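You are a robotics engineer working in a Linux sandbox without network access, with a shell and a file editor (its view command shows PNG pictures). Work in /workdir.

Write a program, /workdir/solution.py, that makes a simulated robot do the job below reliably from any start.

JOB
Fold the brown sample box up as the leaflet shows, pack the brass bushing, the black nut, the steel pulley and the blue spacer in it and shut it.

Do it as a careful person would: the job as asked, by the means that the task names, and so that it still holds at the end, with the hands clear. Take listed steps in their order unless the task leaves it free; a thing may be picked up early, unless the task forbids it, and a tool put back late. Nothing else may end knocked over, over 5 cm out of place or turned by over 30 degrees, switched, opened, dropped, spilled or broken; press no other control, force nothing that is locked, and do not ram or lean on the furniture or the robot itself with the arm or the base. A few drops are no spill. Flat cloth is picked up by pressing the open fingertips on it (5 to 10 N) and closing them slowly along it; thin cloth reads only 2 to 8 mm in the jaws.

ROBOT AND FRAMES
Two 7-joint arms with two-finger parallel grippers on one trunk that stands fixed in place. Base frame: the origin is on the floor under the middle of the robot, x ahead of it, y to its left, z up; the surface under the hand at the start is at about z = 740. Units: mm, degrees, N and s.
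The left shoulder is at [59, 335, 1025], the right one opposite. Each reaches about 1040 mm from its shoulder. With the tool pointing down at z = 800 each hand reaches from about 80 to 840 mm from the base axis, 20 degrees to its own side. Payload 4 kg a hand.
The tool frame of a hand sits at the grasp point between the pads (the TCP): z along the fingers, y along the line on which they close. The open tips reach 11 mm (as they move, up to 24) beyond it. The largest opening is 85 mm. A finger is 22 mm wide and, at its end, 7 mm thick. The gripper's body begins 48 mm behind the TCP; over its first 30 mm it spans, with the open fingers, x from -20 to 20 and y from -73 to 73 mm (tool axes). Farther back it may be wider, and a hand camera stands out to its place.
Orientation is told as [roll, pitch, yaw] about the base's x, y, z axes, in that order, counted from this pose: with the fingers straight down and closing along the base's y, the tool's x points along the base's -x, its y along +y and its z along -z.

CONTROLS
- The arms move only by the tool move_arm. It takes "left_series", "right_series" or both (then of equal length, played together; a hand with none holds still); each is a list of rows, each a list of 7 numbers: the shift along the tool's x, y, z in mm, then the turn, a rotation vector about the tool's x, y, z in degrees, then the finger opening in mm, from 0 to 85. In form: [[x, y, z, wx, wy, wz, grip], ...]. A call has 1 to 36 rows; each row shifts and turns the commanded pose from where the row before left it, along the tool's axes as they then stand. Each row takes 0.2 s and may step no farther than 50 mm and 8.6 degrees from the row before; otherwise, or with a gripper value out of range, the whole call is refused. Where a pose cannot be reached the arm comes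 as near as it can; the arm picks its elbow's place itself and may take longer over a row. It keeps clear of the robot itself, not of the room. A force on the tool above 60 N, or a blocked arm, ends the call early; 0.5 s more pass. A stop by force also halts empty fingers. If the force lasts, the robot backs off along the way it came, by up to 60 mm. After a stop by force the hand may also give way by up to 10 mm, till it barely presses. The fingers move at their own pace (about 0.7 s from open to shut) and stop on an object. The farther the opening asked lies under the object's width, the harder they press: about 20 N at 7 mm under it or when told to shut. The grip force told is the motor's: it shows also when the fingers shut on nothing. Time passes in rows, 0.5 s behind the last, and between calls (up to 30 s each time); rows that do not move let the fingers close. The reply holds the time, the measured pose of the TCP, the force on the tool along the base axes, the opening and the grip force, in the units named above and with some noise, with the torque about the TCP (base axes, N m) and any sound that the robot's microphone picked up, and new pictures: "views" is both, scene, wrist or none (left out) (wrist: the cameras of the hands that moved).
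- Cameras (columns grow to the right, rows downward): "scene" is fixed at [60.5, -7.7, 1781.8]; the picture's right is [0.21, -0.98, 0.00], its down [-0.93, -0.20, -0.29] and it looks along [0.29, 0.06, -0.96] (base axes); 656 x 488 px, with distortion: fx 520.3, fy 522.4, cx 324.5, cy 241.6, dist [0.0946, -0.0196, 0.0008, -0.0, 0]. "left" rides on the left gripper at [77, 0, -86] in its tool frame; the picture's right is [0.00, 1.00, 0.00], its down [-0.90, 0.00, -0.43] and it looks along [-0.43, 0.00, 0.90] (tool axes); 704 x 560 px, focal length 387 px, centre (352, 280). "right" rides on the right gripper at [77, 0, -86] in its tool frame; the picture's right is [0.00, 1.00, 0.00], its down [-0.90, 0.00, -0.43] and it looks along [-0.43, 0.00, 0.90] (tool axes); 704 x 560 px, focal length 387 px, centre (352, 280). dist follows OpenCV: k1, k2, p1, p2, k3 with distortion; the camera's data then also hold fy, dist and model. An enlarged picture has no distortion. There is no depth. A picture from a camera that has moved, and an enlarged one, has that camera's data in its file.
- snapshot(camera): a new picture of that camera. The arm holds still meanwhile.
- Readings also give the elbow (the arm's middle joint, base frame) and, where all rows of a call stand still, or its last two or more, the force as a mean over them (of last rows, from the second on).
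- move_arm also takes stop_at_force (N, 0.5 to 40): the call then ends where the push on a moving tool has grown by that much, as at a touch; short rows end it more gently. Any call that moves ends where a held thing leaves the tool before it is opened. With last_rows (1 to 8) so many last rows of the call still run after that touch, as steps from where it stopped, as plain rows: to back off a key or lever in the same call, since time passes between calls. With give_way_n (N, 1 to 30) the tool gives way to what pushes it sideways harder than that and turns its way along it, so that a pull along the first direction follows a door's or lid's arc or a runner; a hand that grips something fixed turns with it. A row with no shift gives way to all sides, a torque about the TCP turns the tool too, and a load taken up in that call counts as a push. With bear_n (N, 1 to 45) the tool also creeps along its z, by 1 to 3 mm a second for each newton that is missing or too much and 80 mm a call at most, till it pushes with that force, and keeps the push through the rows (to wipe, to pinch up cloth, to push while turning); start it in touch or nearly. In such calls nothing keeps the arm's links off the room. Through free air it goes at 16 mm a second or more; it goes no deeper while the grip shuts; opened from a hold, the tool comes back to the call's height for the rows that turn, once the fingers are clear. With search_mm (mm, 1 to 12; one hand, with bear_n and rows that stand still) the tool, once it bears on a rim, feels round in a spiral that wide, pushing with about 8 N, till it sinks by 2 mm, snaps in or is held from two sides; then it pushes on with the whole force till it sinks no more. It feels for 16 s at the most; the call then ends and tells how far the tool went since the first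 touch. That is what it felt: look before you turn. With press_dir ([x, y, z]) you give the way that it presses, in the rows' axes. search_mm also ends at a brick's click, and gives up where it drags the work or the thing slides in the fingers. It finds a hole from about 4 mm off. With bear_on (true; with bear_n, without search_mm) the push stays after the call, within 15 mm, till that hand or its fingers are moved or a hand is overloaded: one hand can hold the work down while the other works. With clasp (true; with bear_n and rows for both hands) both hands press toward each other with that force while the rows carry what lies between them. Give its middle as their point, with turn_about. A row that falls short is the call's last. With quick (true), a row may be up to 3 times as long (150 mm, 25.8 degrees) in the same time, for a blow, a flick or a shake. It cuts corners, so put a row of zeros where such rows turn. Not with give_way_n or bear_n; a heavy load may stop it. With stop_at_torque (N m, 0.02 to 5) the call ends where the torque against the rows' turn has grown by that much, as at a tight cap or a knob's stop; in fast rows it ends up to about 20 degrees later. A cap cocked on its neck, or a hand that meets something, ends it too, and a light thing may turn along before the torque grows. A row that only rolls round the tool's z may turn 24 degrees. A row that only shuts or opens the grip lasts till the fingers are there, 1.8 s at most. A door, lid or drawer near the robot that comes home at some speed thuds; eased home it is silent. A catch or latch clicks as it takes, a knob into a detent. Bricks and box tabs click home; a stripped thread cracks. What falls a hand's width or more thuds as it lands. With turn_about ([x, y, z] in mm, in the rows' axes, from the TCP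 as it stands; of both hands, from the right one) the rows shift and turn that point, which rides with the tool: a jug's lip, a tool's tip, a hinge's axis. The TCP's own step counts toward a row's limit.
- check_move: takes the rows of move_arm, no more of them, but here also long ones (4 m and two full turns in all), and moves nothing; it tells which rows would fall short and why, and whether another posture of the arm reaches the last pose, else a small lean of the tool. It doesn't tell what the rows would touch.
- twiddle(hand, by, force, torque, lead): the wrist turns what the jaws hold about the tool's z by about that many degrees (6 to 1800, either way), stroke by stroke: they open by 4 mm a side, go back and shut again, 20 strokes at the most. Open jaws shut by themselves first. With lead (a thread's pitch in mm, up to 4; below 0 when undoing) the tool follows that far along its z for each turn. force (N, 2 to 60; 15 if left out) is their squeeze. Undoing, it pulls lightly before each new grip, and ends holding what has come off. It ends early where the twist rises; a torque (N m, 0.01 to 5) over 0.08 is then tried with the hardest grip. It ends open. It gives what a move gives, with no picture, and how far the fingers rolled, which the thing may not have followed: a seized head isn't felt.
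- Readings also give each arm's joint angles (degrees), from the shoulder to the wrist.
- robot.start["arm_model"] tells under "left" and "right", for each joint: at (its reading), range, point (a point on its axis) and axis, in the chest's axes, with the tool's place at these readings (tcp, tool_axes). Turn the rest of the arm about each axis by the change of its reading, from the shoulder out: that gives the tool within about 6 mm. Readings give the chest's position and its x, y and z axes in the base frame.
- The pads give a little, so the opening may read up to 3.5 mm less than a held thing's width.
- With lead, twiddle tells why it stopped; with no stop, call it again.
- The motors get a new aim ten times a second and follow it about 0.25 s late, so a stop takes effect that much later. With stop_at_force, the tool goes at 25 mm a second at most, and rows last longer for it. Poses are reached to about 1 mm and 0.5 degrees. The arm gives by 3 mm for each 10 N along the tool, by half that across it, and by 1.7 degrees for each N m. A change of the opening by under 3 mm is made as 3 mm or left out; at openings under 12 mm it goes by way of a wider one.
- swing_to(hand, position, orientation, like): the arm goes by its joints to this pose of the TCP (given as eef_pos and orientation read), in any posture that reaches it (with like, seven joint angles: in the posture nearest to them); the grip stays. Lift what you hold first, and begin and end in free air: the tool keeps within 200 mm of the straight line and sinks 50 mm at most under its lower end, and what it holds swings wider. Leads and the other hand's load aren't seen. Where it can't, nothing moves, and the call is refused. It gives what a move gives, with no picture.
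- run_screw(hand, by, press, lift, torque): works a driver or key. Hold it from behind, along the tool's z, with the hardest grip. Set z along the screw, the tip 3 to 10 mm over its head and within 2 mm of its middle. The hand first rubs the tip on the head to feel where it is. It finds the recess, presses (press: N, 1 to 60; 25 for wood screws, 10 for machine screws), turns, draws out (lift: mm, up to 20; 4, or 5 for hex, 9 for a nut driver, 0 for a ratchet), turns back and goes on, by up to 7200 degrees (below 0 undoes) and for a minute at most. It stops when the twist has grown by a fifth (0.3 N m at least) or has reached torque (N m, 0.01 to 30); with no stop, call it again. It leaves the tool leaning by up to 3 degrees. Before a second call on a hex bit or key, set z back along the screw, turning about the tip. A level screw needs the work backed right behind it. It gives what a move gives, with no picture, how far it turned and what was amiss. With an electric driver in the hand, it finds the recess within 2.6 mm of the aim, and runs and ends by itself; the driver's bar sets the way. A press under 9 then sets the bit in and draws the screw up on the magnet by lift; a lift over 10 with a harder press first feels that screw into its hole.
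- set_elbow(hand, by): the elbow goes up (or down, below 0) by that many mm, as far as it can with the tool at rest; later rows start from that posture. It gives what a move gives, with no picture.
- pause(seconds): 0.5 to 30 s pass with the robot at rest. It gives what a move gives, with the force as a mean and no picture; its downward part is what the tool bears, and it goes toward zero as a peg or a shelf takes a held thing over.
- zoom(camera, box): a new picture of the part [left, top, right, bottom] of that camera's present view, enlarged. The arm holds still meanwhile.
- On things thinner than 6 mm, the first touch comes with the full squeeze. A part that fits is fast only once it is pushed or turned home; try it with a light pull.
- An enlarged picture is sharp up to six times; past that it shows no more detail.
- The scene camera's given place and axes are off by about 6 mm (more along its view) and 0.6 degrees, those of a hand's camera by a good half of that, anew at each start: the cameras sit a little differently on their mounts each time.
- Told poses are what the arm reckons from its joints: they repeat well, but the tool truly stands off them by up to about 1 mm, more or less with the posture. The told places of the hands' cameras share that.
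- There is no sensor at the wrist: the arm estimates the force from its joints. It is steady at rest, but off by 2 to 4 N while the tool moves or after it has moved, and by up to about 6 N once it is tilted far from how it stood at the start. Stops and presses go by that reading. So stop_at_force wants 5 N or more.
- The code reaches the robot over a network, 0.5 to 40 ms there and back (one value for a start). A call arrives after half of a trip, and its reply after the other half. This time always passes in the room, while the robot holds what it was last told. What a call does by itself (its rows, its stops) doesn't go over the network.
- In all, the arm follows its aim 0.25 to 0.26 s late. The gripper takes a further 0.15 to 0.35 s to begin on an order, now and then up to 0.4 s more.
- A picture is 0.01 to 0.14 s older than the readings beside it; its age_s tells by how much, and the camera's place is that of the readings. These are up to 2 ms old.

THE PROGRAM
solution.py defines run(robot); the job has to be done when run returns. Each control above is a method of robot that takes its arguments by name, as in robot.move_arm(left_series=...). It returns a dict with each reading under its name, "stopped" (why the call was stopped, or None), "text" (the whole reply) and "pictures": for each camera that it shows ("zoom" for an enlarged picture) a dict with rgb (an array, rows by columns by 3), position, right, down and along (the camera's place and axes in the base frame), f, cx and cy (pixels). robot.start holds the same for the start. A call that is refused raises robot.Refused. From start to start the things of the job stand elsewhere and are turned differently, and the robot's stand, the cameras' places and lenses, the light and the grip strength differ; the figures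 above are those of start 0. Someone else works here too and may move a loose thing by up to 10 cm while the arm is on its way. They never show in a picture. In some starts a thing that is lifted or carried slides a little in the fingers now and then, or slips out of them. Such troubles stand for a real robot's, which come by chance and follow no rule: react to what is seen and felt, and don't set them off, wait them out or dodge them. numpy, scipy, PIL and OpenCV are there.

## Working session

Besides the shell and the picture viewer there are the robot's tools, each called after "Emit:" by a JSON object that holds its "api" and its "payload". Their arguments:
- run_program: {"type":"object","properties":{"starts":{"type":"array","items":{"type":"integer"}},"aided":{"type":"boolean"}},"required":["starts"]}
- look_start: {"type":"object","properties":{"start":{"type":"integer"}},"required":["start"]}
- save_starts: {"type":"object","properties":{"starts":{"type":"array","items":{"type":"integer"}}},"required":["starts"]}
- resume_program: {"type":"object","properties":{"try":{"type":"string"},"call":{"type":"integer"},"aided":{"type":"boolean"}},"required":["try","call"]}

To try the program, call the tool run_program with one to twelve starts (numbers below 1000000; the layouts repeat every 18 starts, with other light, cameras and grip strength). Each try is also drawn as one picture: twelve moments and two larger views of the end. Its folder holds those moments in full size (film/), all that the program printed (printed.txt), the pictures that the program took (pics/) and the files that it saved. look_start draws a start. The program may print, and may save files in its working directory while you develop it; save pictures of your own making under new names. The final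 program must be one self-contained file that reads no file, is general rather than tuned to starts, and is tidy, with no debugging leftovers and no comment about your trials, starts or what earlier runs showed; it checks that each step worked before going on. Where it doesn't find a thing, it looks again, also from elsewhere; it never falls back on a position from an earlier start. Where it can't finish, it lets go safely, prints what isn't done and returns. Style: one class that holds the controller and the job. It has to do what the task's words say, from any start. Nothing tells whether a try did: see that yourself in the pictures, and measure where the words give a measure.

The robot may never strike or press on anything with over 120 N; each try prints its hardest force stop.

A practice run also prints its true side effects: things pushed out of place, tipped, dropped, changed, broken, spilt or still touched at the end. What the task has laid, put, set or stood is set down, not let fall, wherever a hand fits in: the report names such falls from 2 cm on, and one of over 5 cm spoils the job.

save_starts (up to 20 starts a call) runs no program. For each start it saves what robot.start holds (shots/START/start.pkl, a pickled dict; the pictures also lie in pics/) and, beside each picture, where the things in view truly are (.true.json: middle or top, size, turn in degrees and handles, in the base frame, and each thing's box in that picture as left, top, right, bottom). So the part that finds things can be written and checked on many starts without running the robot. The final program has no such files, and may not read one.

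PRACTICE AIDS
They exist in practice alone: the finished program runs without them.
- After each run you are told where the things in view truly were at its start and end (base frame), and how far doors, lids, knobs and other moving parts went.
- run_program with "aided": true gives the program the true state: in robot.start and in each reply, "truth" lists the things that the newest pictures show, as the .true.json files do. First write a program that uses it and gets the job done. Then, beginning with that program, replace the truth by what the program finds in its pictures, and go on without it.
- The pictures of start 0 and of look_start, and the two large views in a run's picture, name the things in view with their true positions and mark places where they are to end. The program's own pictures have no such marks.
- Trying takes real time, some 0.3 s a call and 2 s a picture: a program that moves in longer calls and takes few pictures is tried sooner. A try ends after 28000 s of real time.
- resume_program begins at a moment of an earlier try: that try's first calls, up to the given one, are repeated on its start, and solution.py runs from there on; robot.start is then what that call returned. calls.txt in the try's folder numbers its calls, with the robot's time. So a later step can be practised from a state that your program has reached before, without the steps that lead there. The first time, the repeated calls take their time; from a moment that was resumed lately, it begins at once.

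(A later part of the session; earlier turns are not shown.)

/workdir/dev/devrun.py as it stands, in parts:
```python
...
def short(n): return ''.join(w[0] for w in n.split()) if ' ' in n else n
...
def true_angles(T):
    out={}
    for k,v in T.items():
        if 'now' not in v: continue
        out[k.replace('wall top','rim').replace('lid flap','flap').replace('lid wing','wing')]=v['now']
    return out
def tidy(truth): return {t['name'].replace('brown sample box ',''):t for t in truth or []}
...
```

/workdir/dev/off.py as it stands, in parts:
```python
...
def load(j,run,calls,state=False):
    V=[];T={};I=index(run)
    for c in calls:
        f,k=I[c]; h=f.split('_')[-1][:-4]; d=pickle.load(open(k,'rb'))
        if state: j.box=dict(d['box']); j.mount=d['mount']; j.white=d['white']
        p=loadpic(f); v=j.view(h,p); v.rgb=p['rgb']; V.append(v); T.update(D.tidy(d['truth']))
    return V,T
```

```bash
cd /workdir; sed -n 790,1125p dev/box.py
```

```text
    def make_room(self):
        """Sets aside the parts that lie in the way and slides the blank to its site."""
        for _ in range(TRIES):
            for name in PARTS:
                self.step(f"setting the {name} aside", lambda: not self.in_way(name), lambda: self.set_aside(name))
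            if self.at_site():
                return
            self.step("sliding the blank", lambda: self.at_site() or any(map(self.in_way, PARTS)), self.slide_blank)
        raise RuntimeError("there is no room for the work")

    def slide_blank(self):
        start, path = self.box, self.slide_path()
        for spot in (190, 150, 110, 70):
            poses = {hand: [] for hand in HANDS}
            for self.box in path:
                for hand, y in ((self.front, spot - 220), (self.back, spot)):
                    poses[hand].append((self.at(0, y, CARD), self.upright(hand, "far", 10), SHUT))
            if all(self.reaches(hand, pose) for hand in HANDS for pose in poses[hand]):
                break
        self.box = start
        self.withdraw()
        self.press(self.front, poses[self.front][0], 10)
        self.confirm(self.back)
        self.press(self.back, poses[self.back][0], 10)
        sunk = {hand: self.here(hand)[0] - poses[hand][0][0] for hand in HANDS}
        self.box = path[-1]
        self.play({hand: [(tip + sunk[hand], R, SHUT) for tip, R, _ in poses[hand]] for hand in HANDS}, step=20)
        self.play({hand: [self.here(hand, Z * 20)] for hand in HANDS}, step=5)

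    # ------------------------------------------------------------------ folding

    def pusher(self, hand, outward):
        """Pose of shut, upright fingers by the lower edge of their flat side, which faces against outward."""
        R = self.upright(hand, "out" if abs(outward @ self.way(0, 1)) > 0.5 else "far")
        return lambda point: (point + outward * FINGER_HALF, R, SHUT)

    @staticmethod
    def on_arc(hinge, outward, angle, radius):
        """Point on the outer face of a panel that is folded up by angle."""
        return (hinge + radius * (outward * cos(angle) + Z * sin(angle))
                + CARD / 2 * (outward * sin(angle) - Z * cos(angle)))

    def crack(self, hand, hinge, outward, length, squeeze=13.0, top=42.0):
        """Lifts a flat panel by friction on its cut edge, so that its crease keeps a first bend.

        Returns how far the box gave way to the push."""
        pose = self.pusher(hand, outward)
        arc = lambda angle, inward: pose(self.on_arc(hinge, outward, angle, length) - outward * inward - Z * 2.5)
        given = lambda: squeeze - self.deflection(hand) @ outward
        self.travel(hand, pose(self.on_arc(hinge, outward, 0, length + 8) + Z * 8))
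        self.move(hand, [arc(0, -8), arc(0, squeeze)], step=3)
        self.note(f"given {given():.1f}")
        squeeze += 2 * np.clip(given(), 0, 5)
        self.move(hand, [arc(0, squeeze)], step=3)
        self.move(hand, [arc(a, squeeze) for a in span(0, top, np.degrees(3 / length))], step=6)
        shift = given()
        self.note(f"lifted {shift:.1f}")
        self.move(hand, [arc(a, squeeze) for a in span(top, top / 2, np.degrees(5 / length))] + [arc(top / 2, -10)], step=6)
        return shift

    def fold(self, hand, hinge, outward, length, rest, top):
        """Folds a panel that stands off the table at the angle rest over to the angle top."""
        pose = self.pusher(hand, outward)
        overlap = min(12.0, length * sin(rest))

        def at_angle(angle, squeeze=None):
            if angle >= 90:
                return pose(self.on_arc(hinge, outward, angle, length - 12))
            squeeze = np.interp(angle, [15, 45, 80], [8, 5, 0]) if squeeze is None else squeeze
            below = np.interp(angle, [55, 85], [overlap, 12])
            return pose(self.on_arc(hinge, outward, angle, length) - Z * below - outward * squeeze)

        outside = at_angle(rest, -14)
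        if self.here(hand)[0][2] > self.table + 100:
            self.travel(hand, outside)
        self.move(hand, [outside], step=10)
        self.move(hand, [at_angle(a) for a in span(rest, top, min(4, np.degrees(6 / length)))], step=6)
        self.wait(6)
        self.note("folded")
        back = [at_angle(a, 0) for a in span(top, 0.6 * top - 18, np.degrees(7 / length))]
        self.move(hand, back + [(back[-1][0] + outward * 8, *outside[1:])], step=10)

    def fold_panel(self, name, hand, hinge, outward, length, top, along=0.0):
        """Gives a flat panel its first bend and then folds it, further along its crease where that leaves more room."""
        rest = min(self.box[name], 70)
        if rest < 12:
            hinge, rest = hinge - 0.6 * outward * self.crack(hand, hinge, outward, length), 8
        self.box[name] = 0.58 * top
        self.fold(hand, hinge + self.way(0, along), outward, length, rest, top)
        self.withdraw(hand)

    def fold_side(self, side):
        sign = SIDES[side]
        self.hold(self.front, -sign * 35, -25, 38)
        self.fold_panel(f"{side} side", self.back, self.at(sign * SIDE_X, -12, CARD / 2), self.way(sign, 0), WALL, 164, 47)
        self.box.update({f"{side} side": 88, f"{side} front ear": -15, f"{side} back ear": -15})

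    def fold_ears(self, end):
        hand, towards = (self.back, 1) if end == "back" else (self.front, -1)

        def at_angle(sign, angle, gap=0.0):
            along, normal = np.array([-sin(angle), cos(angle)]), np.array([cos(angle), sin(angle)])
            a, b = 36 * along + (CARD / 2 + np.abs(normal) @ [FINGER_HALF, FINGER_THICK] + gap) * normal
            return self.at(sign * (SIDE_X + 2 + a), towards * (EAR_Y + b), 10), self.upright(hand, "far"), SHUT

        self.hold(self.other(hand), 0, -towards * 25)
        for side, sign in SIDES.items():
            name = f"{side} {end} ear"
            if self.box[name] < 70:
                first = min(self.box[name], -25)
                self.travel(hand, at_angle(sign, first, 15))
                self.box[name] = 93
                self.move(hand, [at_angle(sign, a) for a in span(first, 155, 10)], step=10)
                self.wait(6)
                self.move(hand, [at_angle(sign, a) for a in span(155, 70, 12)], step=12)
        self.withdraw(hand)

    def bend_front(self):
        """Gives the front wall a first bend. Its long strip buckles under more than a light push."""
        self.hold(self.back, 0, 30)
        hand, hinge, outward, length = self.front, self.at(0, -BASE_Y, CARD / 2), self.way(0, -1), WALL + RIM + INNER
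        pose = self.pusher(hand, outward)
        arc = lambda angle, inward: pose(self.on_arc(hinge, outward, angle, length - inward) - Z * 2.5)
        self.travel(hand, pose(self.on_arc(hinge, outward, 0, length + 8) + Z * 8))
        self.move(hand, [arc(0, -7), arc(0, 2.5)], step=3)
        squeeze = 8 - self.deflection(hand) @ outward
        self.note(f"squeeze {squeeze:.1f}")
        self.move(hand, [arc(0, squeeze)])
        self.move(hand, [arc(a, squeeze + (a / 19) ** 2) for a in (1.5, 3, *span(5, 42, 3.5))])
        self.peek(f"lifted {self.deflection(hand) @ outward:.1f}")
        self.wait(5)
        self.move(hand, [arc(a, squeeze) for a in span(42, 21, 4.5)] + [arc(18, -12)], step=6)
        self.box.update({"front wall": 10, "rim": 10, "inner wall": 5})

    def rolling(self, wall, roll, radius=31.0):
        """One finger on the inner wall, rolled over by roll, and the other one backing the front wall."""
        along = lambda angle: np.array([-cos(angle), sin(angle)])
        angle, lean = wall + roll, np.interp(roll, [0, 90, 160], [35, 20, 0])
        hinge = np.array([-BASE_Y, CARD / 2]) + WALL * along(wall) + RIM * along(wall + roll / 2)
        across = np.array([cos(lean), sin(lean)])
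        inner = (hinge + CARD / 2 * along(angle - 90) + radius * along(angle)
                 - across * FINGER_THICK * np.interp(angle + lean, [170, 190], [1, 0]))
        outer = -BASE_Y - CARD / 2 - np.interp(roll, [70, 110], [10, 0])
        opening = np.clip((inner[0] - outer) / cos(lean), 0, 0.7 * roll)
        y, z = inner - across * opening / 2
        return self.at(0, y, max(z, 4)), self.upright(self.front, "far", lean), opening

    def raise_front(self):
        """Brings the front wall upright, from wherever it rests. Returns how far the inner wall is then rolled."""
        hand, hinge = self.front, self.at(0, -BASE_Y, CARD / 2)
        if self.box["rim"] + self.box["inner wall"] < 60:
            self.travel(hand, self.rolling(0, 0, 62))
            self.move(hand, [self.rolling(0, 0, 40)] + [self.rolling(a, 0) for a in span(6, 90, 4)], step=6)
            return 0
        tip, R, opening = self.rolling(88, 100)
        swings = [turn(np.cross(Z, self.way(0, -1)), 88 - a) for a in span(np.clip(self.box["front wall"] - 10, 35, 80), 88, 4)]
        path = [(hinge + swing @ (tip - hinge), swing @ R, opening) for swing in swings]
        self.travel(hand, (path[0][0] - 45 * path[0][1][:, 2], *path[0][1:]))
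        self.move(hand, path, step=8)
        return 100

    def pinching(self, opening, lean, height):
        """The outer finger against the top of the front wall and the inner one's tip at this height."""
        width = max(opening, 8 - 39 * sin(lean))
        z = height - width * sin(lean)
        outer = np.array([-BASE_Y - CARD / 2 + (51 - z) * sin(lean) / cos(lean), z])
        y, z = outer + np.array([cos(lean), sin(lean)]) * width / 2
        return self.at(0, y, z), self.upright(self.front, "far", lean), opening

    def roll_front(self):
        """Rolls the inner wall over the ears and pinches it upright. Let off slowly, its tabs sink into their slots."""
        hand = self.front
        self.hold(self.back, 0, 30, 28)
        rolled = self.raise_front()
        self.box.update({"front wall": 90, "rim": 90, "inner wall": 90})
        self.move(hand, [self.rolling(np.interp(r, [45, 80, 120, 150], [90, 88, 88, 90]), r) for r in span(rolled, 155, 4)], step=10)
        stages = (32, -8, 8), (26, -8, 10), (21.5, -10, 12), (17.5, -14, 14), (12.5, -14, 15), (15.5, -14, 13)
        self.move(hand, [self.pinching(*stage) for stage in stages for _ in range(5)], step=3)
        self.move(hand, [self.pinching(15.5, -14 + 6 * t, 13 - 4 * t) for t in span(0, 1, 0.06)])
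        self.peek("let off")
        self.move(hand, [self.here(hand, opening=30)] * 4 + [self.here(hand, Z * 80, 30)])
        self.press(hand, (self.at(0, -73, 52), self.upright(hand, "out"), SHUT), 18)

    def fold_back(self):
        """Folds the back wall up by tipping the tray over it. The lid's weight then keeps the tray tipped."""
        self.hold(self.back, 0, 108, 30, lean=33)
        self.box["rocked"] = True
        self.fold_panel("back wall", self.front, self.at(0, BASE_Y, CARD / 2), self.way(0, -1), 2 * BASE_Y + CARD / 2, 93)

    def fold_wing(self, side):
        sign = SIDES[side]
        hand, held, cracked, along = (self.back, 172, 187, 35) if side == "far" else (self.front, 237, 222, -35)
        self.hold(self.other(hand), -sign * 35, held, 38)
        self.fold_panel(f"{side} wing", hand, self.at(sign * LID_X, cracked, CARD / 2), self.way(sign, 0), WING, 165, along)

    def fold_flap(self):
        self.hold(self.front, 0, 185, 38)
        self.fold_panel("flap", self.back, self.at(0, FLAP_Y, CARD / 2), self.way(0, 1), FLAP, 137)

    def on_lid(self, wall, lid, radius, out=0.0):
        """Point at radius from the lid's crease and out beyond its middle plane, for these two crease angles."""
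        a = wall + lid
        return self.at(0, BASE_Y + WALL * cos(wall) + radius * cos(a) + out * sin(a),
                       CARD / 2 + WALL * sin(wall) + radius * sin(a) - out * cos(a))

    def lower_tray(self):
        """Lifts the lid by its flap until the tray stands on the table again."""
        hand, flap, top = self.back, self.box["flap"], self.box["back wall"] + 3

        def pinch(wall, opening, depth=20.0):
            pull = np.interp(wall, [0, 6], [0, 3])
            tip = self.on_lid(wall, 0, LID + pull + (FLAP - depth) * cos(flap), -(FLAP - depth) * sin(flap))
            return tip, self.upright(hand, "far", 90 - flap - wall), opening

        self.travel(hand, pinch(0, 36, -20))
        self.confirm(self.front)
        if self.move(hand, [pinch(0, 36)], step=5, stop_at_force=10):
            raise InterruptedError("the fingers met something")
        self.move(hand, [pinch(0, SHUT)] * 5 + [pinch(a, SHUT) for a in span(0, top, 2)], step=10)
        self.box["rocked"] = False
        self.peek("lowered")
        self.move(hand, [pinch(top, 30)] * 4 + [pinch(top, 30, -25)], step=15)

    # ------------------------------------------------------------------ packing and shutting

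    def pack(self, name):
        """Carries a part low over the table and round the open lid, lifts it over the wall and stands it in its place."""
        hand = self.pick(name)
        x, y = self.local(self.parts[name])[:2]
        route = [(x, y)]
        if y > 60 and max(abs(x), y) > SIDE_X:
            beside = 160 if x > -40 or y > 310 else -220
            route += [(beside, y), (beside, 0)]
        nearest = np.array(route[-1]) * min(1, 140 / np.abs(route[-1]).max())
        low = [(self.at(*spot), OVER_TABLE) for spot in (*route, nearest)] if np.abs(nearest).max() > 139 else []
        self.carry(hand, name, low + [(self.at(*(nearest if low else route[0])), OVER_WALL)])
        R = self.here(hand)[1]
        R = turn(Z, -np.degrees(np.arctan2(R[1, 0], R[0, 0]))) @ R
        for _ in range(TRIES):
            self.carry(hand, name, [(self.at(*PARTS[name].slot), OVER_WALL)], R)
            if self.unmoved(self.other(hand)):
                break
            self.observe(hands=[self.other(hand)])
        self.carry(hand, name, [(self.at(*PARTS[name].slot), 34)])
        self.set_down(hand, CARD)
        self.packed.add(name)
        self.check_packed(self.look(hand))

    def check_packed(self, views):
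        """Takes a part off the packed ones where it shows somewhere else than in its place in the box."""
        self.parts.update({name: self.at(*PARTS[name].slot)[:2] for name in self.packed})
        for name, spot in self.find_parts(views, self.at(0, 0)[:2]).items():
            if name in self.packed and np.linalg.norm(spot - self.parts[name]) > 11:
                self.packed.discard(name)
                self.parts[name] = spot
        print("   ", self.last_score.values(), self.packed)  # dev

    def pack_next(self):
        """Packs one more part, first any that lies astray in the box."""
        loose = [name for name in PARTS if name not in self.packed]
        astray = [name for name in loose if np.abs(self.local(self.locate(name))).max() < SIDE_X]
        self.pack((astray or loose)[0])

    def lid_pusher(self, wall, lid, radius, lean, gap=0.0):
        """Fingertips on the outer face of the lid."""
        out = CARD / 2 + gap + 4.5 * abs(sin(wall + lid + lean))
        return self.on_lid(wall, lid, radius, out), self.upright(self.back, "far", lean), SHUT

    def shut(self):
        hand, wall, lid = self.back, self.box["back wall"], self.box["lid"]
        closing = lambda a: self.lid_pusher(90, a, 70 + a / 4, np.interp(a, [8, 50], [55, 30]))
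        R = self.upright(self.front, "out", 6)
        guide = lambda y: (self.at(0, y, 54) + R[:, 0] * FINGER_HALF, R, SHUT)
        self.hold(self.front, 0, -75, 12, 51, 20)
        self.travel(hand, self.lid_pusher(wall - 12, lid + 6, 170, 65, 10))
        self.move(hand, [self.lid_pusher(a, lid + 6, np.interp(a, [wall, wall + 25], [120, 70]), 55)
                         for a in span(wall - 8, 90, 4)] + [closing(a) for a in span(lid + 6, 40, 3)], step=12)
        self.move(self.front, [self.here(self.front, Z * 12)], step=6)
        self.move(self.front, [self.here(self.front, self.way(0, -40)), guide(-100)], step=15)
        self.move(hand, [closing(a) for a in span(40, 66, 3)], step=12)
        self.move(self.front, [guide(-65.5)], step=4)
        self.peek("guided")
        self.move(hand, [closing(a) for a in span(66, 77, 1.5)], step=12)
        self.move(self.front, [guide(-100)], step=6)
        self.move(hand, [closing(a) for a in span(77, 93, 1.5)], step=12)
        self.box.update({"back wall": 89, "lid": 91, "flap": 88, "far wing": 91, "near wing": 91})
        self.wait(6)
        self.peek("pressed")
        self.move(hand, [closing(a) for a in span(90, 60, 3)], step=12)

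    # ------------------------------------------------------------------ the job

    def folded(self, least, *names):
        return lambda: all(self.box[name] >= least for name in names)

    def steps(self):
        """The job in the leaflet's order: what is done, how to tell that it worked, how, and the creases that it moves."""
        for side in SIDES:
            names = f"{side} side", f"{side} front ear", f"{side} back ear"
            yield f"folding the {side} side", self.folded(83, names[0]), partial(self.fold_side, side), *names
        for end in ("back", "front"):
            names = [f"{side} {end} ear" for side in SIDES]
            yield f"folding the {end} ears", self.folded(70, *names), partial(self.fold_ears, end), *names
        yield ("bending the front wall", lambda: 2 * self.box["front wall"] + self.box["rim"] > 16,
               self.bend_front, "front wall")
        yield "locking the front wall", lambda: self.clicks and self.box["front wall"] > 80, self.roll_front, "front wall"
        yield "folding the back wall", lambda: self.box["rocked"] and self.box["back wall"] > 35, self.fold_back, "back wall"
        for side in SIDES:
            yield f"folding the {side} wing", self.folded(88, f"{side} wing"), partial(self.fold_wing, side), f"{side} wing"
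        yield "folding the flap", self.folded(65, "flap"), self.fold_flap, "flap"
        yield "lowering the tray", lambda: not self.box["rocked"], self.lower_tray, "back wall", "lid"
        for count in range(1, len(PARTS) + 1):
            yield f"packing part {count} of {len(PARTS)}", lambda count=count: len(self.packed) >= count, self.pack_next
        yield "shutting the lid", self.folded(84, "lid"), self.shut, "lid", "back wall"

    def run(self):
        steps = list(self.steps())
        try:
            self.survey()
            self.make_room()
            while steps:
                self.step(*steps[0])
                steps.pop(0)
            print("The box is folded, packed and shut.")
        except (RuntimeError, InterruptedError, self.robot.Refused) as reason:
            print(f"Stopped: {reason}. Not done: {', '.join(step[0] for step in steps)}.")
            with suppress(InterruptedError, self.robot.Refused):
                self.let_go()
                self.withdraw()


def run(robot):
    BoxJob(robot).run()
```

```bash
cd /workdir; cat dev/devrun.py dev/go.sh dev/build.py dev/cat.py; nproc
```

```text
import sys, os, pickle, glob, numpy as np, time
np.set_printoptions(precision=1, suppress=True, linewidth=220)
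PIV={'front wall':(0,-76.7),'back wall':(0,76.7),'left side':(-81.6,0),'right side':(81.6,0)}
def short(n): return ''.join(w[0] for w in n.split()) if ' ' in n else n
def true_pose(T):
    b=T.get('brown sample box')
    if not b: return None
    A=[(0,0)]; Bp=[b['centre'][:2]]
    for k,p in PIV.items():
        if k in T: A.append(p); Bp.append(T[k]['pivot'][:2])
    A=np.array(A,float); Bp=np.array(Bp,float); yaw=np.radians(b['yaw'])
    if b['tilt']>3:
        if 'back wall' not in T: return None
        ax=T['back wall']['axis']; yaw=np.arctan2(ax[1],ax[0]); A=np.array([[0,76.7]]); Bp=np.array([T['back wall']['pivot'][:2]])
    elif len(A)>2:
        a=A-A.mean(0); c=Bp-Bp.mean(0); y2=np.arctan2((a[:,0]*c[:,1]-a[:,1]*c[:,0]).sum(),(a*c).sum())
        yaw+=np.clip((y2-yaw+np.pi)%(2*np.pi)-np.pi,-0.0087,0.0087)
    R=np.array([[np.cos(yaw),-np.sin(yaw)],[np.sin(yaw),np.cos(yaw)]])
    return np.array([*(Bp-A@R.T).mean(0),np.degrees(yaw)%360])
def true_angles(T):
    out={}
    for k,v in T.items():
        if 'now' not in v: continue
        out[k.replace('wall top','rim').replace('lid flap','flap').replace('lid wing','wing')]=v['now']
    return out
def tidy(truth): return {t['name'].replace('brown sample box ',''):t for t in truth or []}
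def make(Job):
  class Dev(Job):
    calls=0; clicks=0; shown={}; elbow=0; T={}; Tt=-1
    def call(s,name,**kw):
        r=Job.call(s,name,**kw); s.calls+=1
        if r.get('truth'):
            s.T={**s.T,**tidy(r['truth'])} if name=='snapshot' and s.Tt==s.calls-1 else tidy(r['truth']); s.Tt=s.calls
            if name=='snapshot': pickle.dump(dict(truth=r['truth'],box=dict(s.box),mount=s.mount,white=s.white),open(f'truth_{s.calls:03d}.pkl','wb'))
        if 'left_elbow' in r:
            e=max(r['left_elbow'][1],-r['right_elbow'][1]-60)
            if e>max(s.elbow,430): print('  !elbow',s.calls,r['left_elbow'],r['right_elbow']); s.elbow=e+10
        extra=[l for l in r['text'].split('\n') if l and not any(l.startswith(k) for k in('time','left_','right_','chest','left joints','right joints','hardest','stops so','stopped in'))]
        if name not in('snapshot','zoom') and (extra or (r['stopped'] and 'stop_at_force' not in kw)): print(f'  !{s.calls}',(r['stopped'] or '')[:90],*[e[:170] for e in extra])
        return r
    def swing(s,hand,pose):
        q0=np.array(s.state[hand+'_joint angles']); t0=s.state['time']; Job.swing(s,hand,pose); q1=np.array(s.state[hand+'_joint angles'])
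        A=[s.arm(hand,q0+t*(q1-q0)) for t in np.linspace(0,1,11)]
        T=np.array([a[0]+24*a[1][:,2] for a in A]); dev=T-np.linspace(T[0],T[-1],11)
        sag=min(T[0,2],T[-1,2])-T[:,2].min(); err=np.linalg.norm(s.measured(hand)[0]-s.aim[hand][0])
        if sag>40 or np.abs(dev[:,:2]).max()>70 or err>2.5: print(f'  !swing {s.calls} {hand} sag {sag:.0f} dev {np.abs(dev).max(0)} err {err:.1f} t {s.state["time"]-t0:.1f}',q1)
    def note(s,what):
        A=true_angles(s.T) if s.Tt==s.calls else {}
        ch={k:v for k,v in A.items() if abs(v-s.shown.get(k,0))>=1.5}; s.shown={**s.shown,**ch}
        p=true_pose(s.T) if s.Tt==s.calls else None
        e='' if p is None else 'err%s'%((np.array([s.box[k] for k in('x','y','yaw')])-p+180)%360-180)+(f" tilt{s.T['brown sample box']['tilt']}" if s.T['brown sample box']['tilt']>1 else '')
        F=' '.join(f"{h[0]}{np.round(s.force(h)).astype(int)}" for h in('left','right') if np.linalg.norm(s.force(h))>4.5)
        print(f'{s.calls} {what}:',*[f'{short(k)}={v:.0f}' for k,v in ch.items()],e,F)
    def key(s): return '/workdir/dev/state/%.1f_%s.pkl'%(s.state['time'],'_'.join('%.0f'%v for v in s.state['left_joint angles'][:4]+s.state['right_joint angles'][:4]))
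    def mark(s,name):
        os.makedirs('/workdir/dev/state',exist_ok=True)
        pickle.dump({k:v for k,v in s.__dict__.items() if k not in('robot','views')},open(s.key(),'wb'))
        print(f'== {name} @{s.calls} t={s.state["time"]:.0f}')
    def restore(s):
        if s.state['time']>0:
            vec=lambda k: np.array([float(v) for v in os.path.basename(k)[:-4].split('_')])
            me=vec(s.key())
            k=min(glob.glob('/workdir/dev/state/*.pkl'),key=lambda k:(round(np.abs(vec(k)-me).sum(),1),-os.path.getmtime(k)))
            if np.abs(vec(k)-me).sum()>0.5: print('restore mismatch',k,me)
            s.__dict__.update(pickle.load(open(k,'rb'))); return True
    resumed=False; first=None; last=None
    def survey(s):
        if not s.resumed: Job.survey(s)
    def make_room(s):
        if s.resumed and s.first: s.resumed=False; return
        Job.make_room(s)
    def steps(s):
        L=list(Job.steps(s)); ix=lambda k,d: [i for i,x in enumerate(L) if k in x[0]][0] if k else d
        return L[ix(s.first,0):ix(s.last,len(L)-1)+1]
    def go(s,first,last):
        t0=time.time(); r=bool(s.restore()); s.resumed=r; s.first=first if r else None; s.last=last
        s.run(); s.mark('end'); print('real',round(time.time()-t0),'cpu',round(time.process_time()))
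    def peek(s,what):
        if PEEK: s.call('snapshot',camera='scene'); s.note(what)
    def compare(s,names,share):
        A=true_angles(s.T); sg=np.cos(np.radians(s.box['yaw']))>0
        tn=lambda n: n.replace('far','right' if sg else 'left').replace('near','left' if sg else 'right')
        s.note(f'seen {share:.2f} '+' '.join(f"{short(n)}:{s.box[n]:.0f}/{A.get(tn(n),np.nan):.0f}" for n in names))
    def part_note(s,n):
        p=s.parts[n]; print(s.calls,'  part',n[-4:],s.last_score[n],None if p is None else (p-s.T[n]['centre'][:2] if n in s.T else p))
  return Dev
PEEK=os.path.exists('/workdir/dev/PEEK')
#!/bin/bash
# usage: go.sh [first step text] [last step text]   (first only matters when resuming)
cat > /workdir/solution.py <<F
import sys; sys.path.insert(0,'/workdir/dev')
import box, devrun
def run(robot):
    devrun.make(box.BoxJob)(robot).go("$1","$2")
F
"""writes /workdir/solution.py from box.py without the development hooks"""
import re, ast
out=[l for l in open('/workdir/dev/box.py').read().split('\n')
     if not re.match(r'\s*self\.(note|peek|mark|compare|part_note|last_score)\b',l) and not l.endswith('# dev')]
src='\n'.join(out); ast.parse(src); open('/workdir/solution.py','w').write(src); print(len(out),'lines, longest',max(map(len,out)))
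import sys,glob,cv2,numpy as np
run=glob.glob(f'/workdir/runs/{sys.argv[1]}_*')[0]
fs=sorted(f for f in glob.glob(run+'/pics/*.png') if '/000_' not in f)
a=int(sys.argv[2]) if len(sys.argv)>2 else 0; b=int(sys.argv[3]) if len(sys.argv)>3 else len(fs)
w=int(sys.argv[4]) if len(sys.argv)>4 else 600
print(len(fs)); fs=fs[a:b]; print([f.split('/')[-1][:-4] for f in fs])
ims=[cv2.resize(cv2.imread(f),(w,int(w*.78)),interpolation=cv2.INTER_AREA) for f in fs]
for i,f in zip(ims,fs): cv2.putText(i,f.split('/')[-1][:-4],(4,16),0,0.5,(0,255,255),1)
n=min(1800//w,len(ims))
while len(ims)%n: ims.append(ims[0]*0)
cv2.imwrite('/workdir/pics/a.png',np.vstack([np.hstack(ims[k:k+n]) for k in range(0,len(ims),n)]))
2
```

```bash
cd /workdir; cat runs/057_start2/printed.txt | cut -c1-200; ls runs/057_start2/pics | tr '\n' ' ' | sed 's/[0-9_a-z]*\.json//g'
```

```text
18 seen 1.00 : err[ 0.7  1.4 -0.2] 
18 edge 196.0 far 548.0 site 346.0 [1.22, 1.14, 1.06, 0.89]: err[ 0.7  1.4 -0.2] 
== setting the brass bushing aside @18 t=47
21   part hing 1.25 [ 2.5 -1.5]
23   part hing 1.13 [ 3. -1.]
26 width 25.6: err[ 0.7  1.4 -0.2] 
30 down 4.2 w 25.6: err[ 0.8  1.3 -0.2] 
33   part hing 1.17 [ 2.  -0.5]
37 seen 0.99 : err[ 0.5  1.2 -0.2] 
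== setting the black nut aside @37 t=74
40   part  nut 1.18 [ 2.5 -0.5]
42   part  nut 1.14 [3. 0.]
45 width 38.8: err[ 0.8  1.2 -0. ] 
49 down 3.5 w 38.8: err[ 0.6  1.2 -0.2] 
52   part  nut 1.17 [ 2. -1.]
56 seen 0.99 : err[ 0.8  1.2 -0.3] 
== sliding the blank @56 t=99
61 press 4.3 tip -0.9: err[ 0.7  1.1 -0.3] l[-2  3  8]
62 confirm 0.99 0.3: err[ 0.6  0.9 -0.3] l[-2  3  8]
67 press 4.3 tip -0.8: err[ 0.7  1.1 -0.3] l[-2  3  8] r[-2  0  9]
75 seen 1.00 : err[ 0.5  0.9 -0.2] 
== setting the steel pulley aside @75 t=132
78   part lley 1.32 [1.  1.5]
80   part lley 1.32 [0. 2.]
83 width 44.0: err[ 0.5  1.  -0.2] 
87 down 3.0 w 44.0: err[ 0.5  1.  -0.2] 
90   part lley 1.34 [-1.  2.]
94 seen 0.99 : err[ 0.4  1.1 -0.3] 
== sliding the blank @94 t=158
100 press 6.4 tip -1.1: err[ 0.4  1.  -0.3] l[-2  1 11]
101 confirm 0.98 0.6: err[ 1.   0.8 -0.3] l[-2  1 11]
106 press 4.3 tip -0.9: err[ 0.2  1.  -0.2] l[-1  1 11] r[-2  0 10]
114 seen 1.00 : err[ 0.2  0.9 -0.3] 
== folding the far side @114 t=191
119 press 16.5 tip -1.7: err[ 0.2  0.9 -0.2] l[ 0  8 41]
120 confirm 0.99 0.4: err[ 0.5  0.9 -0.2] l[ 0  8 41]
  !swing 122 right sag 0 dev [17.4 94.1 21.2] err 0.8 t 6.2 [ 23.5  50.3 -33.2  70.9  27.1  66.6 -59.7]
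124 given 1.2: err[ 1.   1.7 -0.1] l[-1  6 40] r[15  1 -1]
126 lifted 5.3: ls=48 err[1.8 2.1 0.3] l[-2  6 40] r[12  0  7]
131 folded: ls=156 lbe=-61 lfe=-61 err[1.8 2.1 0.3] l[-1  5 40] r[ 3 -2 11]
  !swing 134 right sag 0 dev [20.9 86.1  5.3] err 0.7 t 5.6 [-11.  -12.6   8.3 134.4 -37.6  59.9  35.2]
138 seen 0.99 fs:90/90 ffe:-30/-30 fbe:-31/nan: lfe=-30 ls=90 err[ 0.7  0.9 -0.3] 
== folding the near side @138 t=259
144 press 18.3 tip -1.6: lbe=-30 err[ 0.6  1.2 -0.3] l[-6  7 38]
145 confirm 0.99 0.3: err[ 0.9  1.4 -0.4] l[-6  7 38]
  !swing 147 right sag 0 dev [44.7 78.1 15.5] err 0.5 t 7.3 [ 41.   32.6 -40.6 107.2  27.4  50.4 -97.5]
149 given 2.7: err[-2.6  1.6 -0. ] l[-2  6 37] r[-16   2   8]
  !151 stopped in row 4 (left hand): the force on the tool passed its limit at 60 N (the readings
Interrupted while folding the near side: stopped in row 4 (left hand): the force on the tool passed its limit at 60 N (the readings are from after the stop); the commanded pose is now the measured one
  !swing 157 right sag 0 dev [39.5 78.7 14. ] err 0.7 t 7.3 [ -8.9 -13.   10.  134.6 -36.8  59.8  34.4]
159 seen 0.98 ns:3/1 nfe:-1/0 nbe:0/nan: err[ 0.3  1.  -0.3] 
== folding the near side @159 t=310
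== sliding the blank @159 t=310
165 press 5.7 tip -0.9: err[ 0.2  1.  -0.3] l[-1  2  9]
166 confirm 0.98 0.4: err[ 0.7  0.8 -0.4] l[-1  2  9]
171 press 4.3 tip -0.9: err[ 0.2  1.2 -0.3] l[-1  1  9] r[-2 -1 11]
179 seen 0.99 : err[ 0.5  1.1 -0.1] 
184 press 16.5 tip -1.8: err[ 0.5  1.  -0.1] l[-4  7 36]
185 confirm 0.98 0.4: err[ 1.   0.9 -0.1] l[-4  7 36]
  !swing 187 right sag 0 dev [44.9 78.4 13.8] err 0.6 t 7.2 [ 41.2  32.6 -40.1 107.   26.6  50.5 -95.6]
189 given 2.6: err[-2.5  2.  -0.1] l[ 0  4 33] r[-17  -1   8]
  !191 stopped in row 4 (left hand): the force on the tool passed its limit at 60 N (the readings
Interrupted while folding the near side: stopped in row 4 (left hand): the force on the tool passed its limit at 60 N (the readings are from after the stop); the commanded pose is now the measured one
  !swing 197 right sag 0 dev [37.4 75.  13.7] err 0.3 t 7.1 [ -7.8 -13.5   9.6 134.9 -37.2  58.6  33.1]
199 seen 0.99 ns:2/1 nfe:-0/0 nbe:1/nan: err[ 0.7  0.9 -0.1] 
== folding the near side @199 t=395
== sliding the blank @199 t=395
205 press 6.0 tip -1.0: err[ 0.6  1.  -0.2] l[0 3 9]
206 confirm 0.98 0.4: err[ 1.   0.9 -0.3] l[0 3 9]
211 press 4.3 tip -0.9: err[ 0.6  1.2 -0.3] l[0 3 9] r[-1 -2  8]
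219 seen 0.99 : err[ 0.7  1.2 -0.3] 
225 press 18.4 tip -1.7: err[ 0.8  1.1 -0.3] l[-5  7 39]
226 confirm 0.98 0.5: err[ 1.2  0.8 -0.3] l[-5  7 39]
  !swing 228 right sag 0 dev [46.9 73.6 11.2] err 0.9 t 7.0 [ 43.7  31.4 -36.4 107.   23.7  49.7 -92.6]
230 given 1.9: err[-1.8  1.7  0.1] l[-2  5 38] r[-18  -3   9]
232 lifted 7.8: rs=44 err[-6.   2.3 -0.3] l[ 2  3 35] r[-14  -3   7]
237 folded: rs=155 rbe=-58 rfe=-58 err[-6.2  2.3 -0.3] l[ 2  3 35] r[-2  0  8]
  !swing 240 right sag 0 dev [23.8 70.7 15.6] err 0.9 t 6.7 [ -9.9 -13.1   7.8 134.6 -37.7  59.2  33.9]
244 seen 0.99 ns:91/90 nfe:-30/-30 nbe:-30/-30: rfe=-30 rs=90 rbe=-30 err[0.6 1.2 0.1] 
== folding the back ears @244 t=501
249 press 8.7 tip -1.5: err[0.6 1.  0. ] l[-3  1 18]
250 confirm 0.99 0.2: err[0.7 1.  0. ] l[-3  1 18]
  !swing 252 right sag 0 dev [12.8 71.7 14.1] err 0.6 t 4.7 [ 21.   38.5 -20.2  87.7  15.   56.7 -45.6]
268 seen 1.00 fbe:91/nan nbe:90/93: rs=85 ls=85 rbe=93 err[ 0.7  1.  -0.2] 
== folding the front ears @268 t=570
274 press 10.2 tip -1.3: lbe=93 err[ 0.7  0.9 -0.3] r[-1 -2 19]
275 confirm 1.00 0.6: err[ 0.4  0.9 -0.4] r[-1 -2 19]
294 seen 0.99 ffe:87/88 nfe:97/94: rfe=94 lfe=88 err[ 1.   1.1 -0.1] 
== bending the front wall @294 t=648
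== sliding the blank @294 t=648
300 press 6.3 tip -0.9: ls=35 err[ 0.6  1.  -0.3] l[-3  3 12]
301 confirm 0.99 0.3: err[ 0.9  0.8 -0.4] l[-3  3 12]
306 press 4.3 tip -0.6: err[ 0.6  1.  -0.3] l[-2  2 11] r[-2 -3  8]
314 seen 0.99 : err[ 0.6  1.  -0.3] 
320 press 10.3 tip -1.4: err[ 0.5  0.9 -0.3] r[ 0 -4 20]
321 confirm 1.00 0.4: err[ 0.4  1.  -0.4] r[ 0 -4 20]
325 squeeze 5.9: err[ 0.3  0.9 -0.3] l[0 6 6] r[ 0 -4 20]
335 seen 1.00 fw:2/0: rim=18 err[ 0.8  1.  -0.2] 
== locking the front wall @335 t=742
341 press 13.5 tip -1.1: err[ 0.9  0.8 -0.3] r[-4 -4 30]
342 confirm 1.00 0.6: err[ 0.7  0.8 -0.4] r[-4 -4 30]
  !348 stopped in row 4 (left hand): the held thing left the tool; the commanded pose is now the 
  !352  heard: click, click
359 press 9.9 tip -1.8: rim=87 iw=92 fw=90 rfe=90 rs=91 lfe=116 ls=32 err[-1.3 -1.   0.1] l[-2  2 17] r[-2 -4 30]
365 seen 0.99 fw:89/89: err[ 0.7  1.  -0.3] 
== folding the back wall @365 t=828
370 press 13.0 tip -1.2: err[ 0.6  1.  -0.1] r[-2 -7 28]
371 confirm 0.99 0.5: err[ 0.4  1.2 -0.2] r[-2 -7 28]
375 given 0.2: err[ 0.9  2.6 -0.5] l[ 0 25 10] r[ -3 -10  31]
378 lifted 7.2: bw=43 err[ 1.3  3.5 -0.8] tilt43 l[-2 12  7] r[ -2 -11  31]
383 folded: bw=91 rbe=114 err[ 1.3  3.5 -0.8] tilt92 l[-1 11  4] r[  0 -11  28]
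390 seen 0.92 bw:43/nan: rbe=92  
== folding the far wing @390 t=911
396 press 20.6 tip -1.9: bw=43 err[ 1.6  1.5 -0.4] tilt43 l[-5 11 36]
397 confirm 0.93 0.6: err[ 1.8  0.9 -0.4] tilt43 l[-5 11 36]
401 given 0.1: lw=2 err[ 0.6  1.5 -0.4] tilt43 l[-5 11 36] r[18 -2  1]
403 lifted 3.5: lw=48 err[ 1.6  2.5 -0.4] tilt43 l[-5 10 36] r[12 -3  4]
408 folded: lw=160 err[ 0.6  2.5 -0.4] tilt43 l[-5 10 35] r[-1  0  6]
415 seen 0.98 fw:95/95: lw=95  
== folding the near wing @415 t=983
420 press 16.5 tip -1.8: err[ 0.6  0.7 -0.3] tilt43 r[-2 -2 41]
421 confirm 0.97 0.2: err[ 0.8  0.7 -0.4] tilt43 r[-2 -2 41]
425 given -0.3: err[ 0.6  0.7 -0.3] tilt43 l[-16   4   5] r[-2 -2 41]
427 lifted 1.8: rw=44 err[ 0.6  0.7 -0.3] tilt43 l[-14   3   6] r[-2 -2 41]
432 folded: rw=158 err[ 0.6  0.7 -0.3] tilt43 r[-2 -2 41]
439 seen 0.97 nw:93/93: rw=93  
== folding the flap @439 t=1053
446 press 22.6 tip -1.8: err[ 1.4  0.9 -0.3] tilt43 l[-8 14 38]
447 confirm 0.99 0.2: err[ 1.6  0.9 -0.4] tilt43 l[-8 14 38]
451 given -0.3: err[ 0.4  0.9 -0.3] tilt43 l[-8 14 38] r[  0 -29   7]
453 lifted 10.4: flap=62 err[ 0.4  0.9 -0.3] tilt43 l[-8 13 38] r[-1 -5  2]
458 folded: flap=142 err[ 0.4  0.9 -0.3] tilt43 l[-7 14 39]
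465 seen 0.94 flap:81/83: flap=83  
== lowering the tray @465 t=1132
469 confirm 0.92 0.2: err[ 1.2  0.7 -0.3] tilt42 
476 seen 0.98 bw:42/nan lid:2/-0: flap=80 err[ 0.6  1.  -0.2] 
== packing part 1 of 4 @476 t=1156
480   part hing 1.25 [ 2.5 -1.5]
482   part hing 1.15 [ 3. -1.]
485 width 25.2: err[ 0.6  1.  -0.2] 
490 confirm 0.97 0.4: err[ 1.1  1.3 -0.2] 
493 down 7.5 w 25.2: err[ 0.7  1.3 -0.1] 
    dict_values([0.98, 0.17, 0.15, 0.12]) {'brass bushing'}
500 seen 0.99 : err[ 0.6  0.8 -0.2] 
== packing part 2 of 4 @500 t=1189
504   part  nut 1.17 [ 2.5 -0.5]
506   part  nut 1.15 [3. 0.]
509 width 38.8: err[ 0.7  1.  -0.1] 
514 confirm 0.98 0.5: err[ 1.2  0.8 -0.2] 
517 down 6.9 w 38.8: err[ 0.7  1.  -0.1] 
    dict_values([1.09, 1.03, 0.19, 0.16]) {'black nut', 'brass bushing'}
524 seen 0.99 : err[ 0.6  0.7 -0.2] 
== packing part 3 of 4 @524 t=1221
528   part lley 1.35 [0.5 2. ]
530   part lley 1.33 [-0.5  2.5]
533 width 44.0: err[ 0.6  0.7 -0.2] 
540 confirm 0.99 0.5: err[ 0.3  0.7 -0.4] 
543 down 5.7 w 44.0: err[ 0.6  0.8 -0.2] 
    dict_values([1.0, 0.82, 0.44, 0.29]) {'steel pulley', 'black nut', 'brass bushing'}
550 seen 0.99 : err[ 0.7  0.8 -0.2] 
== packing part 4 of 4 @550 t=1259
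554   part acer 1.17 [-0.5  1.5]
556   part acer 1.16 [0. 2.]
559 width 41.2: err[ 0.7  0.8 -0.2] 
566 confirm 1.00 0.5: err[ 0.3  0.3 -0.2] 
569 down 5.9 w 41.2: err[ 0.7  0.9 -0.2] 
    dict_values([1.31, 0.99, 0.5, 0.42]) {'steel pulley', 'blue spacer', 'black nut', 'brass bushing'}
576 seen 0.99 : err[ 0.5  0.8 -0.3] 
== shutting the lid @576 t=1297
581 press 5.2 tip -1.5: err[ 0.6  0.9 -0.1] l[-1  2 10]
582 confirm 0.97 0.5: err[ 1.2  1.1 -0.2] l[-1  2 10]
601 seen 0.96 lid:86/86 bw:86/nan: flap=91 lid=86 lw=113 lfe=146 rbe=89 err[-0.1  1.6  0. ] 
The box is folded, packed and shut.
== end @601 t=1360
real 2313 cpu 27
 000_left.png  000_right.png  000_scene.png  007_left.png  008_right.png  014_left.png  015_right.png  022_left.png  023_right.png  027_left.png  029_left.png  041_left.png  045_left.png  046_right.png  050_left.png  052_left.png  065_left.png  068_left.png  069_right.png  077_right.png  092_left.png  093_right.png  097_right.png  099_right.png  111_right.png  114_left.png  115_right.png  123_right.png  137_left.png  138_right.png  146_right.png  167_left.png  168_right.png  176_right.png  191_left.png  192_right.png  200_right.png  213_left.png  214_right.png  221_right.png  235_left.png  236_right.png  244_right.png  257_left.png  258_right.png  265_right.png  284_left.png  285_right.png  292_right.png  311_left.png  312_right.png  319_left.png  339_left.png  340_right.png  347_right.png  360_left.png  361_right.png  368_left.png  382_left.png  383_right.png  391_left.png  414_left.png  415_right.png  422_left.png  441_left.png  442_right.png  450_right.png  468_left.png  469_right.png  475_left.png  493_left.png  494_right.png  502_right.png  520_left.png  521_right.png  525_left.png  532_left.png  533_right.png  537_left.png  539_left.png  547_right.png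  553_left.png  556_left.png  557_right.png  561_left.png  563_left.png  571_right.png  578_left.png  581_left.png  582_right.png  586_right.png  588_right.png  598_left.png  604_right.png  607_left.png  608_right.png  612_right.png  614_right.png  625_left.png  631_right.png  634_left.png  635_right.png  641_right.png  660_left.png  661_right.png 
```

```bash
cd /workdir; cat runs/057_start9/printed.txt | cut -c1-200; sed -n 268,305p runs/057_start2/calls.txt | cut -c1-200
```

```text
18 seen 0.99 : err[ 0.9 -0.4 -0.1] 
18 edge 292.0 far 704.0 site 462.0 [1.29, 1.15, 1.12, 1.03]: err[ 0.9 -0.4 -0.1] 
== setting the black nut aside @18 t=47
21   part  nut 0.97 [12.5  1. ]
23   part  nut 0.92 [11.5 -1.5]
26 width 38.9: err[ 0.9 -0.4 -0.2] 
30 down 3.8 w 38.9: err[ 0.9 -0.4 -0.2] 
33   part  nut 1.01 [ 3.5 -2.5]
37 seen 0.99 : err[ 0.6 -0.4 -0.1] 
== setting the blue spacer aside @37 t=76
40   part acer 1.1 [2. 0.]
42   part acer 1.13 [ 1. -1.]
45 width 41.2: err[ 0.6 -0.4 -0.1] 
49 down 2.9 w 40.9: err[ 0.5 -0.5  0.1] 
52   part acer 1.11 [ 1.5 -1. ]
56 seen 0.99 : err[ 0.8 -0.4 -0.1] 
== sliding the blank @56 t=102
62 press 6.1 tip -0.7: err[ 0.7 -0.6  0.1] r[-4 -2 10]
63 confirm 1.00 0.4: err[ 0.3 -0.7 -0. ] r[-4 -2 10]
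68 press 4.3 tip -1.0: err[ 0.7 -0.6  0.1] l[0 1 8] r[-4 -2  9]
76 seen 0.99 : err[ 1.1 -0.8 -0.1] 
== setting the black nut aside @76 t=144
79   part  nut 1.14 [ 3.  -1.5]
81   part  nut 1.07 [ 2.  -2.5]
84 width 38.3: err[ 1.1 -0.7 -0. ] 
88 down 3.8 w 38.3: err[ 1.1 -0.7 -0. ] 
91   part  nut 1.05 [ 1.5 -1. ]
95 seen 0.99 : err[ 1.3 -0.9 -0.1] 
== sliding the blank @95 t=171
100 press 4.3 tip -0.5: err[ 1.3 -0.8  0. ] r[-3  0  8]
101 confirm 0.99 0.4: err[ 0.9 -0.6 -0.1] r[-3  0  8]
106 press 4.3 tip -0.8: err[ 1.3 -0.8  0. ] l[-2  2  9] r[-2  0  8]
114 seen 0.98 : err[ 1.  -0.6  0. ] 
== sliding the blank @114 t=206
119 press 4.3 tip -0.5: err[ 0.8 -0.6 -0. ] r[-3  0  9]
120 confirm 0.98 0.4: err[ 0.4 -0.4 -0.1] r[-3  0  9]
125 press 4.3 tip -0.7: err[ 0.8 -0.6 -0. ] l[-1  2  7] r[-3  0  9]
133 seen 1.00 : err[ 0.8 -0.8 -0.1] 
== sliding the blank @133 t=240
139 press 6.1 tip -0.8: err[ 0.8 -0.8 -0.1] r[-5 -3 11]
140 confirm 0.99 0.3: err[ 0.5 -0.8 -0.2] r[-5 -3 11]
145 press 4.3 tip -0.7: err[ 0.8 -0.8 -0.1] l[-3  2  7] r[-4 -3 11]
153 seen 0.99 : err[ 1.1 -0.7 -0. ] 
== sliding the blank @153 t=273
159 press 5.7 tip -0.8: err[ 1.  -0.6 -0. ] r[-3 -2 11]
160 confirm 0.99 0.3: err[ 0.7 -0.7 -0.1] r[-3 -2 11]
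165 press 4.3 tip -0.8: err[ 1.  -0.8  0. ] l[-2  1  8] r[-3 -1 10]
173 seen 1.00 : err[ 0.8 -0.6  0. ] 
== sliding the blank @173 t=306
179 press 5.7 tip -0.7: err[ 0.9 -0.7 -0.1] r[-2 -2 10]
180 confirm 0.99 0.3: err[ 0.7 -0.7 -0.2] r[-2 -2 10]
185 press 4.3 tip -1.0: err[ 0.7 -0.7 -0.1] l[-1  2  8] r[-2 -2 10]
193 seen 0.99 : err[ 0.9 -0.7 -0. ] 
Stopped: sliding the blank didn't work. Not done: folding the far side, folding the near side, folding the back ears, folding the front ears, bending the front wall, locking the front wall, folding th
== end @199 t=348
real 488 cpu 14
268 570.0 s snapshot
269 572.0 s move_arm
270 579.8 s swing_to
271 581.3 s move_arm
272 583.8 s move_arm
273 584.9 s move_arm
274 585.7 s move_arm
275 585.7 s snapshot
276 587.2 s move_arm
277 590.6 s swing_to
278 592.3 s move_arm
279 600.0 s move_arm
280 604.7 s move_arm
281 611.2 s pause
282 613.6 s move_arm
283 614.9 s move_arm
284 616.7 s swing_to
285 618.5 s move_arm
286 623.2 s move_arm
287 629.7 s pause
288 632.0 s move_arm
289 634.0 s move_arm
290 638.4 s swing_to
291 640.2 s move_arm
292 648.0 s swing_to
293 648.0 s snapshot
294 648.1 s snapshot
295 650.2 s move_arm
296 653.5 s swing_to
297 655.0 s move_arm
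298 657.7 s move_arm
299 658.6 s move_arm
300 659.3 s move_arm
301 659.4 s snapshot
302 660.9 s move_arm
303 663.8 s swing_to
304 665.3 s move_arm
305 668.1 s move_arm
```

```bash
cd /workdir; python - <<'E'
import cv2,numpy as np,pickle,glob,sys
sys.path.insert(0,'dev')
import devrun
r='runs/057_start2/'
ims=[cv2.resize(cv2.imread(r+'pics/'+f+'.png'),(600,477)) for f in('284_left','285_right','292_right','311_left','312_right','319_left')]
cv2.imwrite('pics/a.png',np.vstack([np.hstack(ims[:3]),np.hstack(ims[3:])]))
for c in (267,268,275,293,294,301,313,314):
    try: d=pickle.load(open(r+f'truth_{c:03d}.pkl','rb'))
    except Exception as e: print(c,e); continue
    print(c,{devrun.short(k):v for k,v in devrun.true_angles(devrun.tidy(d['truth'])).items()},{devrun.short(k):round(float(v)) for k,v in d['box'].items() if v})
E
```

```text
267 {'rfe': -29.7, 'rim': -0.0, 'flap': 0.3, 'iw': -0.0, 'fw': 0.0, 'rs': 85.1, 'rw': 0.5, 'lid': -0.0, 'lfe': -29.8, 'ls': 84.9, 'rbe': 93.3} {'x': 358, 'y': 38, 'yaw': 180, 'fs': 90, 'ffe': -390, 'fbe': 93, 'ns': 91, 'nfe': -30, 'nbe': 93}
268 {'rfe': -29.7, 'rim': -0.0, 'flap': 0.3, 'iw': -0.0, 'fw': 0.0, 'rs': 85.1, 'rw': 0.5, 'lid': -0.0, 'lfe': -29.8, 'ls': 84.9} {'x': 358, 'y': 38, 'yaw': 180, 'fs': 90, 'ffe': -390, 'fbe': 93, 'ns': 91, 'nfe': -30, 'nbe': 93}
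275 {'lbe': 93.1, 'rbe': 93.3, 'bw': 0.1, 'ls': 84.9, 'rs': 85.1, 'fw': 0.0, 'rim': -0.0, 'lfe': -29.8, 'rfe': -29.7, 'lid': -0.0} {'x': 360, 'y': 40, 'yaw': 180, 'fs': 85, 'ffe': -390, 'fbe': 91, 'ns': 86, 'nfe': -29, 'nbe': 90}
293 {'rfe': 94.1, 'flap': 0.3, 'rim': 0.1, 'iw': 0.0, 'lfe': 87.6, 'fw': 0.0, 'rs': 85.7, 'rw': 0.4, 'lid': -0.2, 'lw': 0.5} {'x': 360, 'y': 40, 'yaw': 180, 'fs': 85, 'ffe': 93, 'fbe': 91, 'ns': 86, 'nfe': 93, 'nbe': 90}
294 {'rfe': 94.1, 'flap': 0.3, 'rim': 0.1, 'iw': 0.0, 'lfe': 87.6, 'fw': 0.0, 'rs': 85.7, 'rw': 0.4, 'lid': -0.2, 'lw': 0.5} {'x': 360, 'y': 40, 'yaw': 180, 'fs': 85, 'ffe': 93, 'fbe': 91, 'ns': 86, 'nfe': 93, 'nbe': 90}
301 {'rfe': 94.1, 'fw': 0.0, 'rs': 85.7, 'lfe': 87.6, 'rim': 0.1, 'ls': 34.9, 'iw': 0.0, 'rbe': 93.2, 'lbe': 93.1, 'bw': 0.2, 'lid': -0.2} {'x': 362, 'y': 40, 'yaw': 179, 'fs': 35, 'ffe': 87, 'fbe': -266, 'ns': 86, 'nfe': 97, 'nbe': 90}
313 {'rfe': 94.0, 'flap': 0.3, 'rim': 0.1, 'iw': 0.0, 'fw': 0.0, 'lfe': 87.6, 'rs': 85.7, 'rw': 0.4, 'lid': -0.0, 'rbe': 93.2, 'lw': 0.5} {'x': 346, 'y': 40, 'yaw': 180, 'fs': 35, 'ffe': 87, 'fbe': -266, 'ns': 86, 'nfe': 97, 'nbe': 90}
314 {'rfe': 94.0, 'flap': 0.3, 'rim': 0.1, 'iw': 0.0, 'fw': 0.0, 'lfe': 87.6, 'rs': 85.7, 'rw': 0.4, 'lid': -0.0, 'rbe': 93.2} {'x': 346, 'y': 40, 'yaw': 180, 'fs': 35, 'ffe': 87, 'fbe': -266, 'ns': 86, 'nfe': 97, 'nbe': 90}
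```

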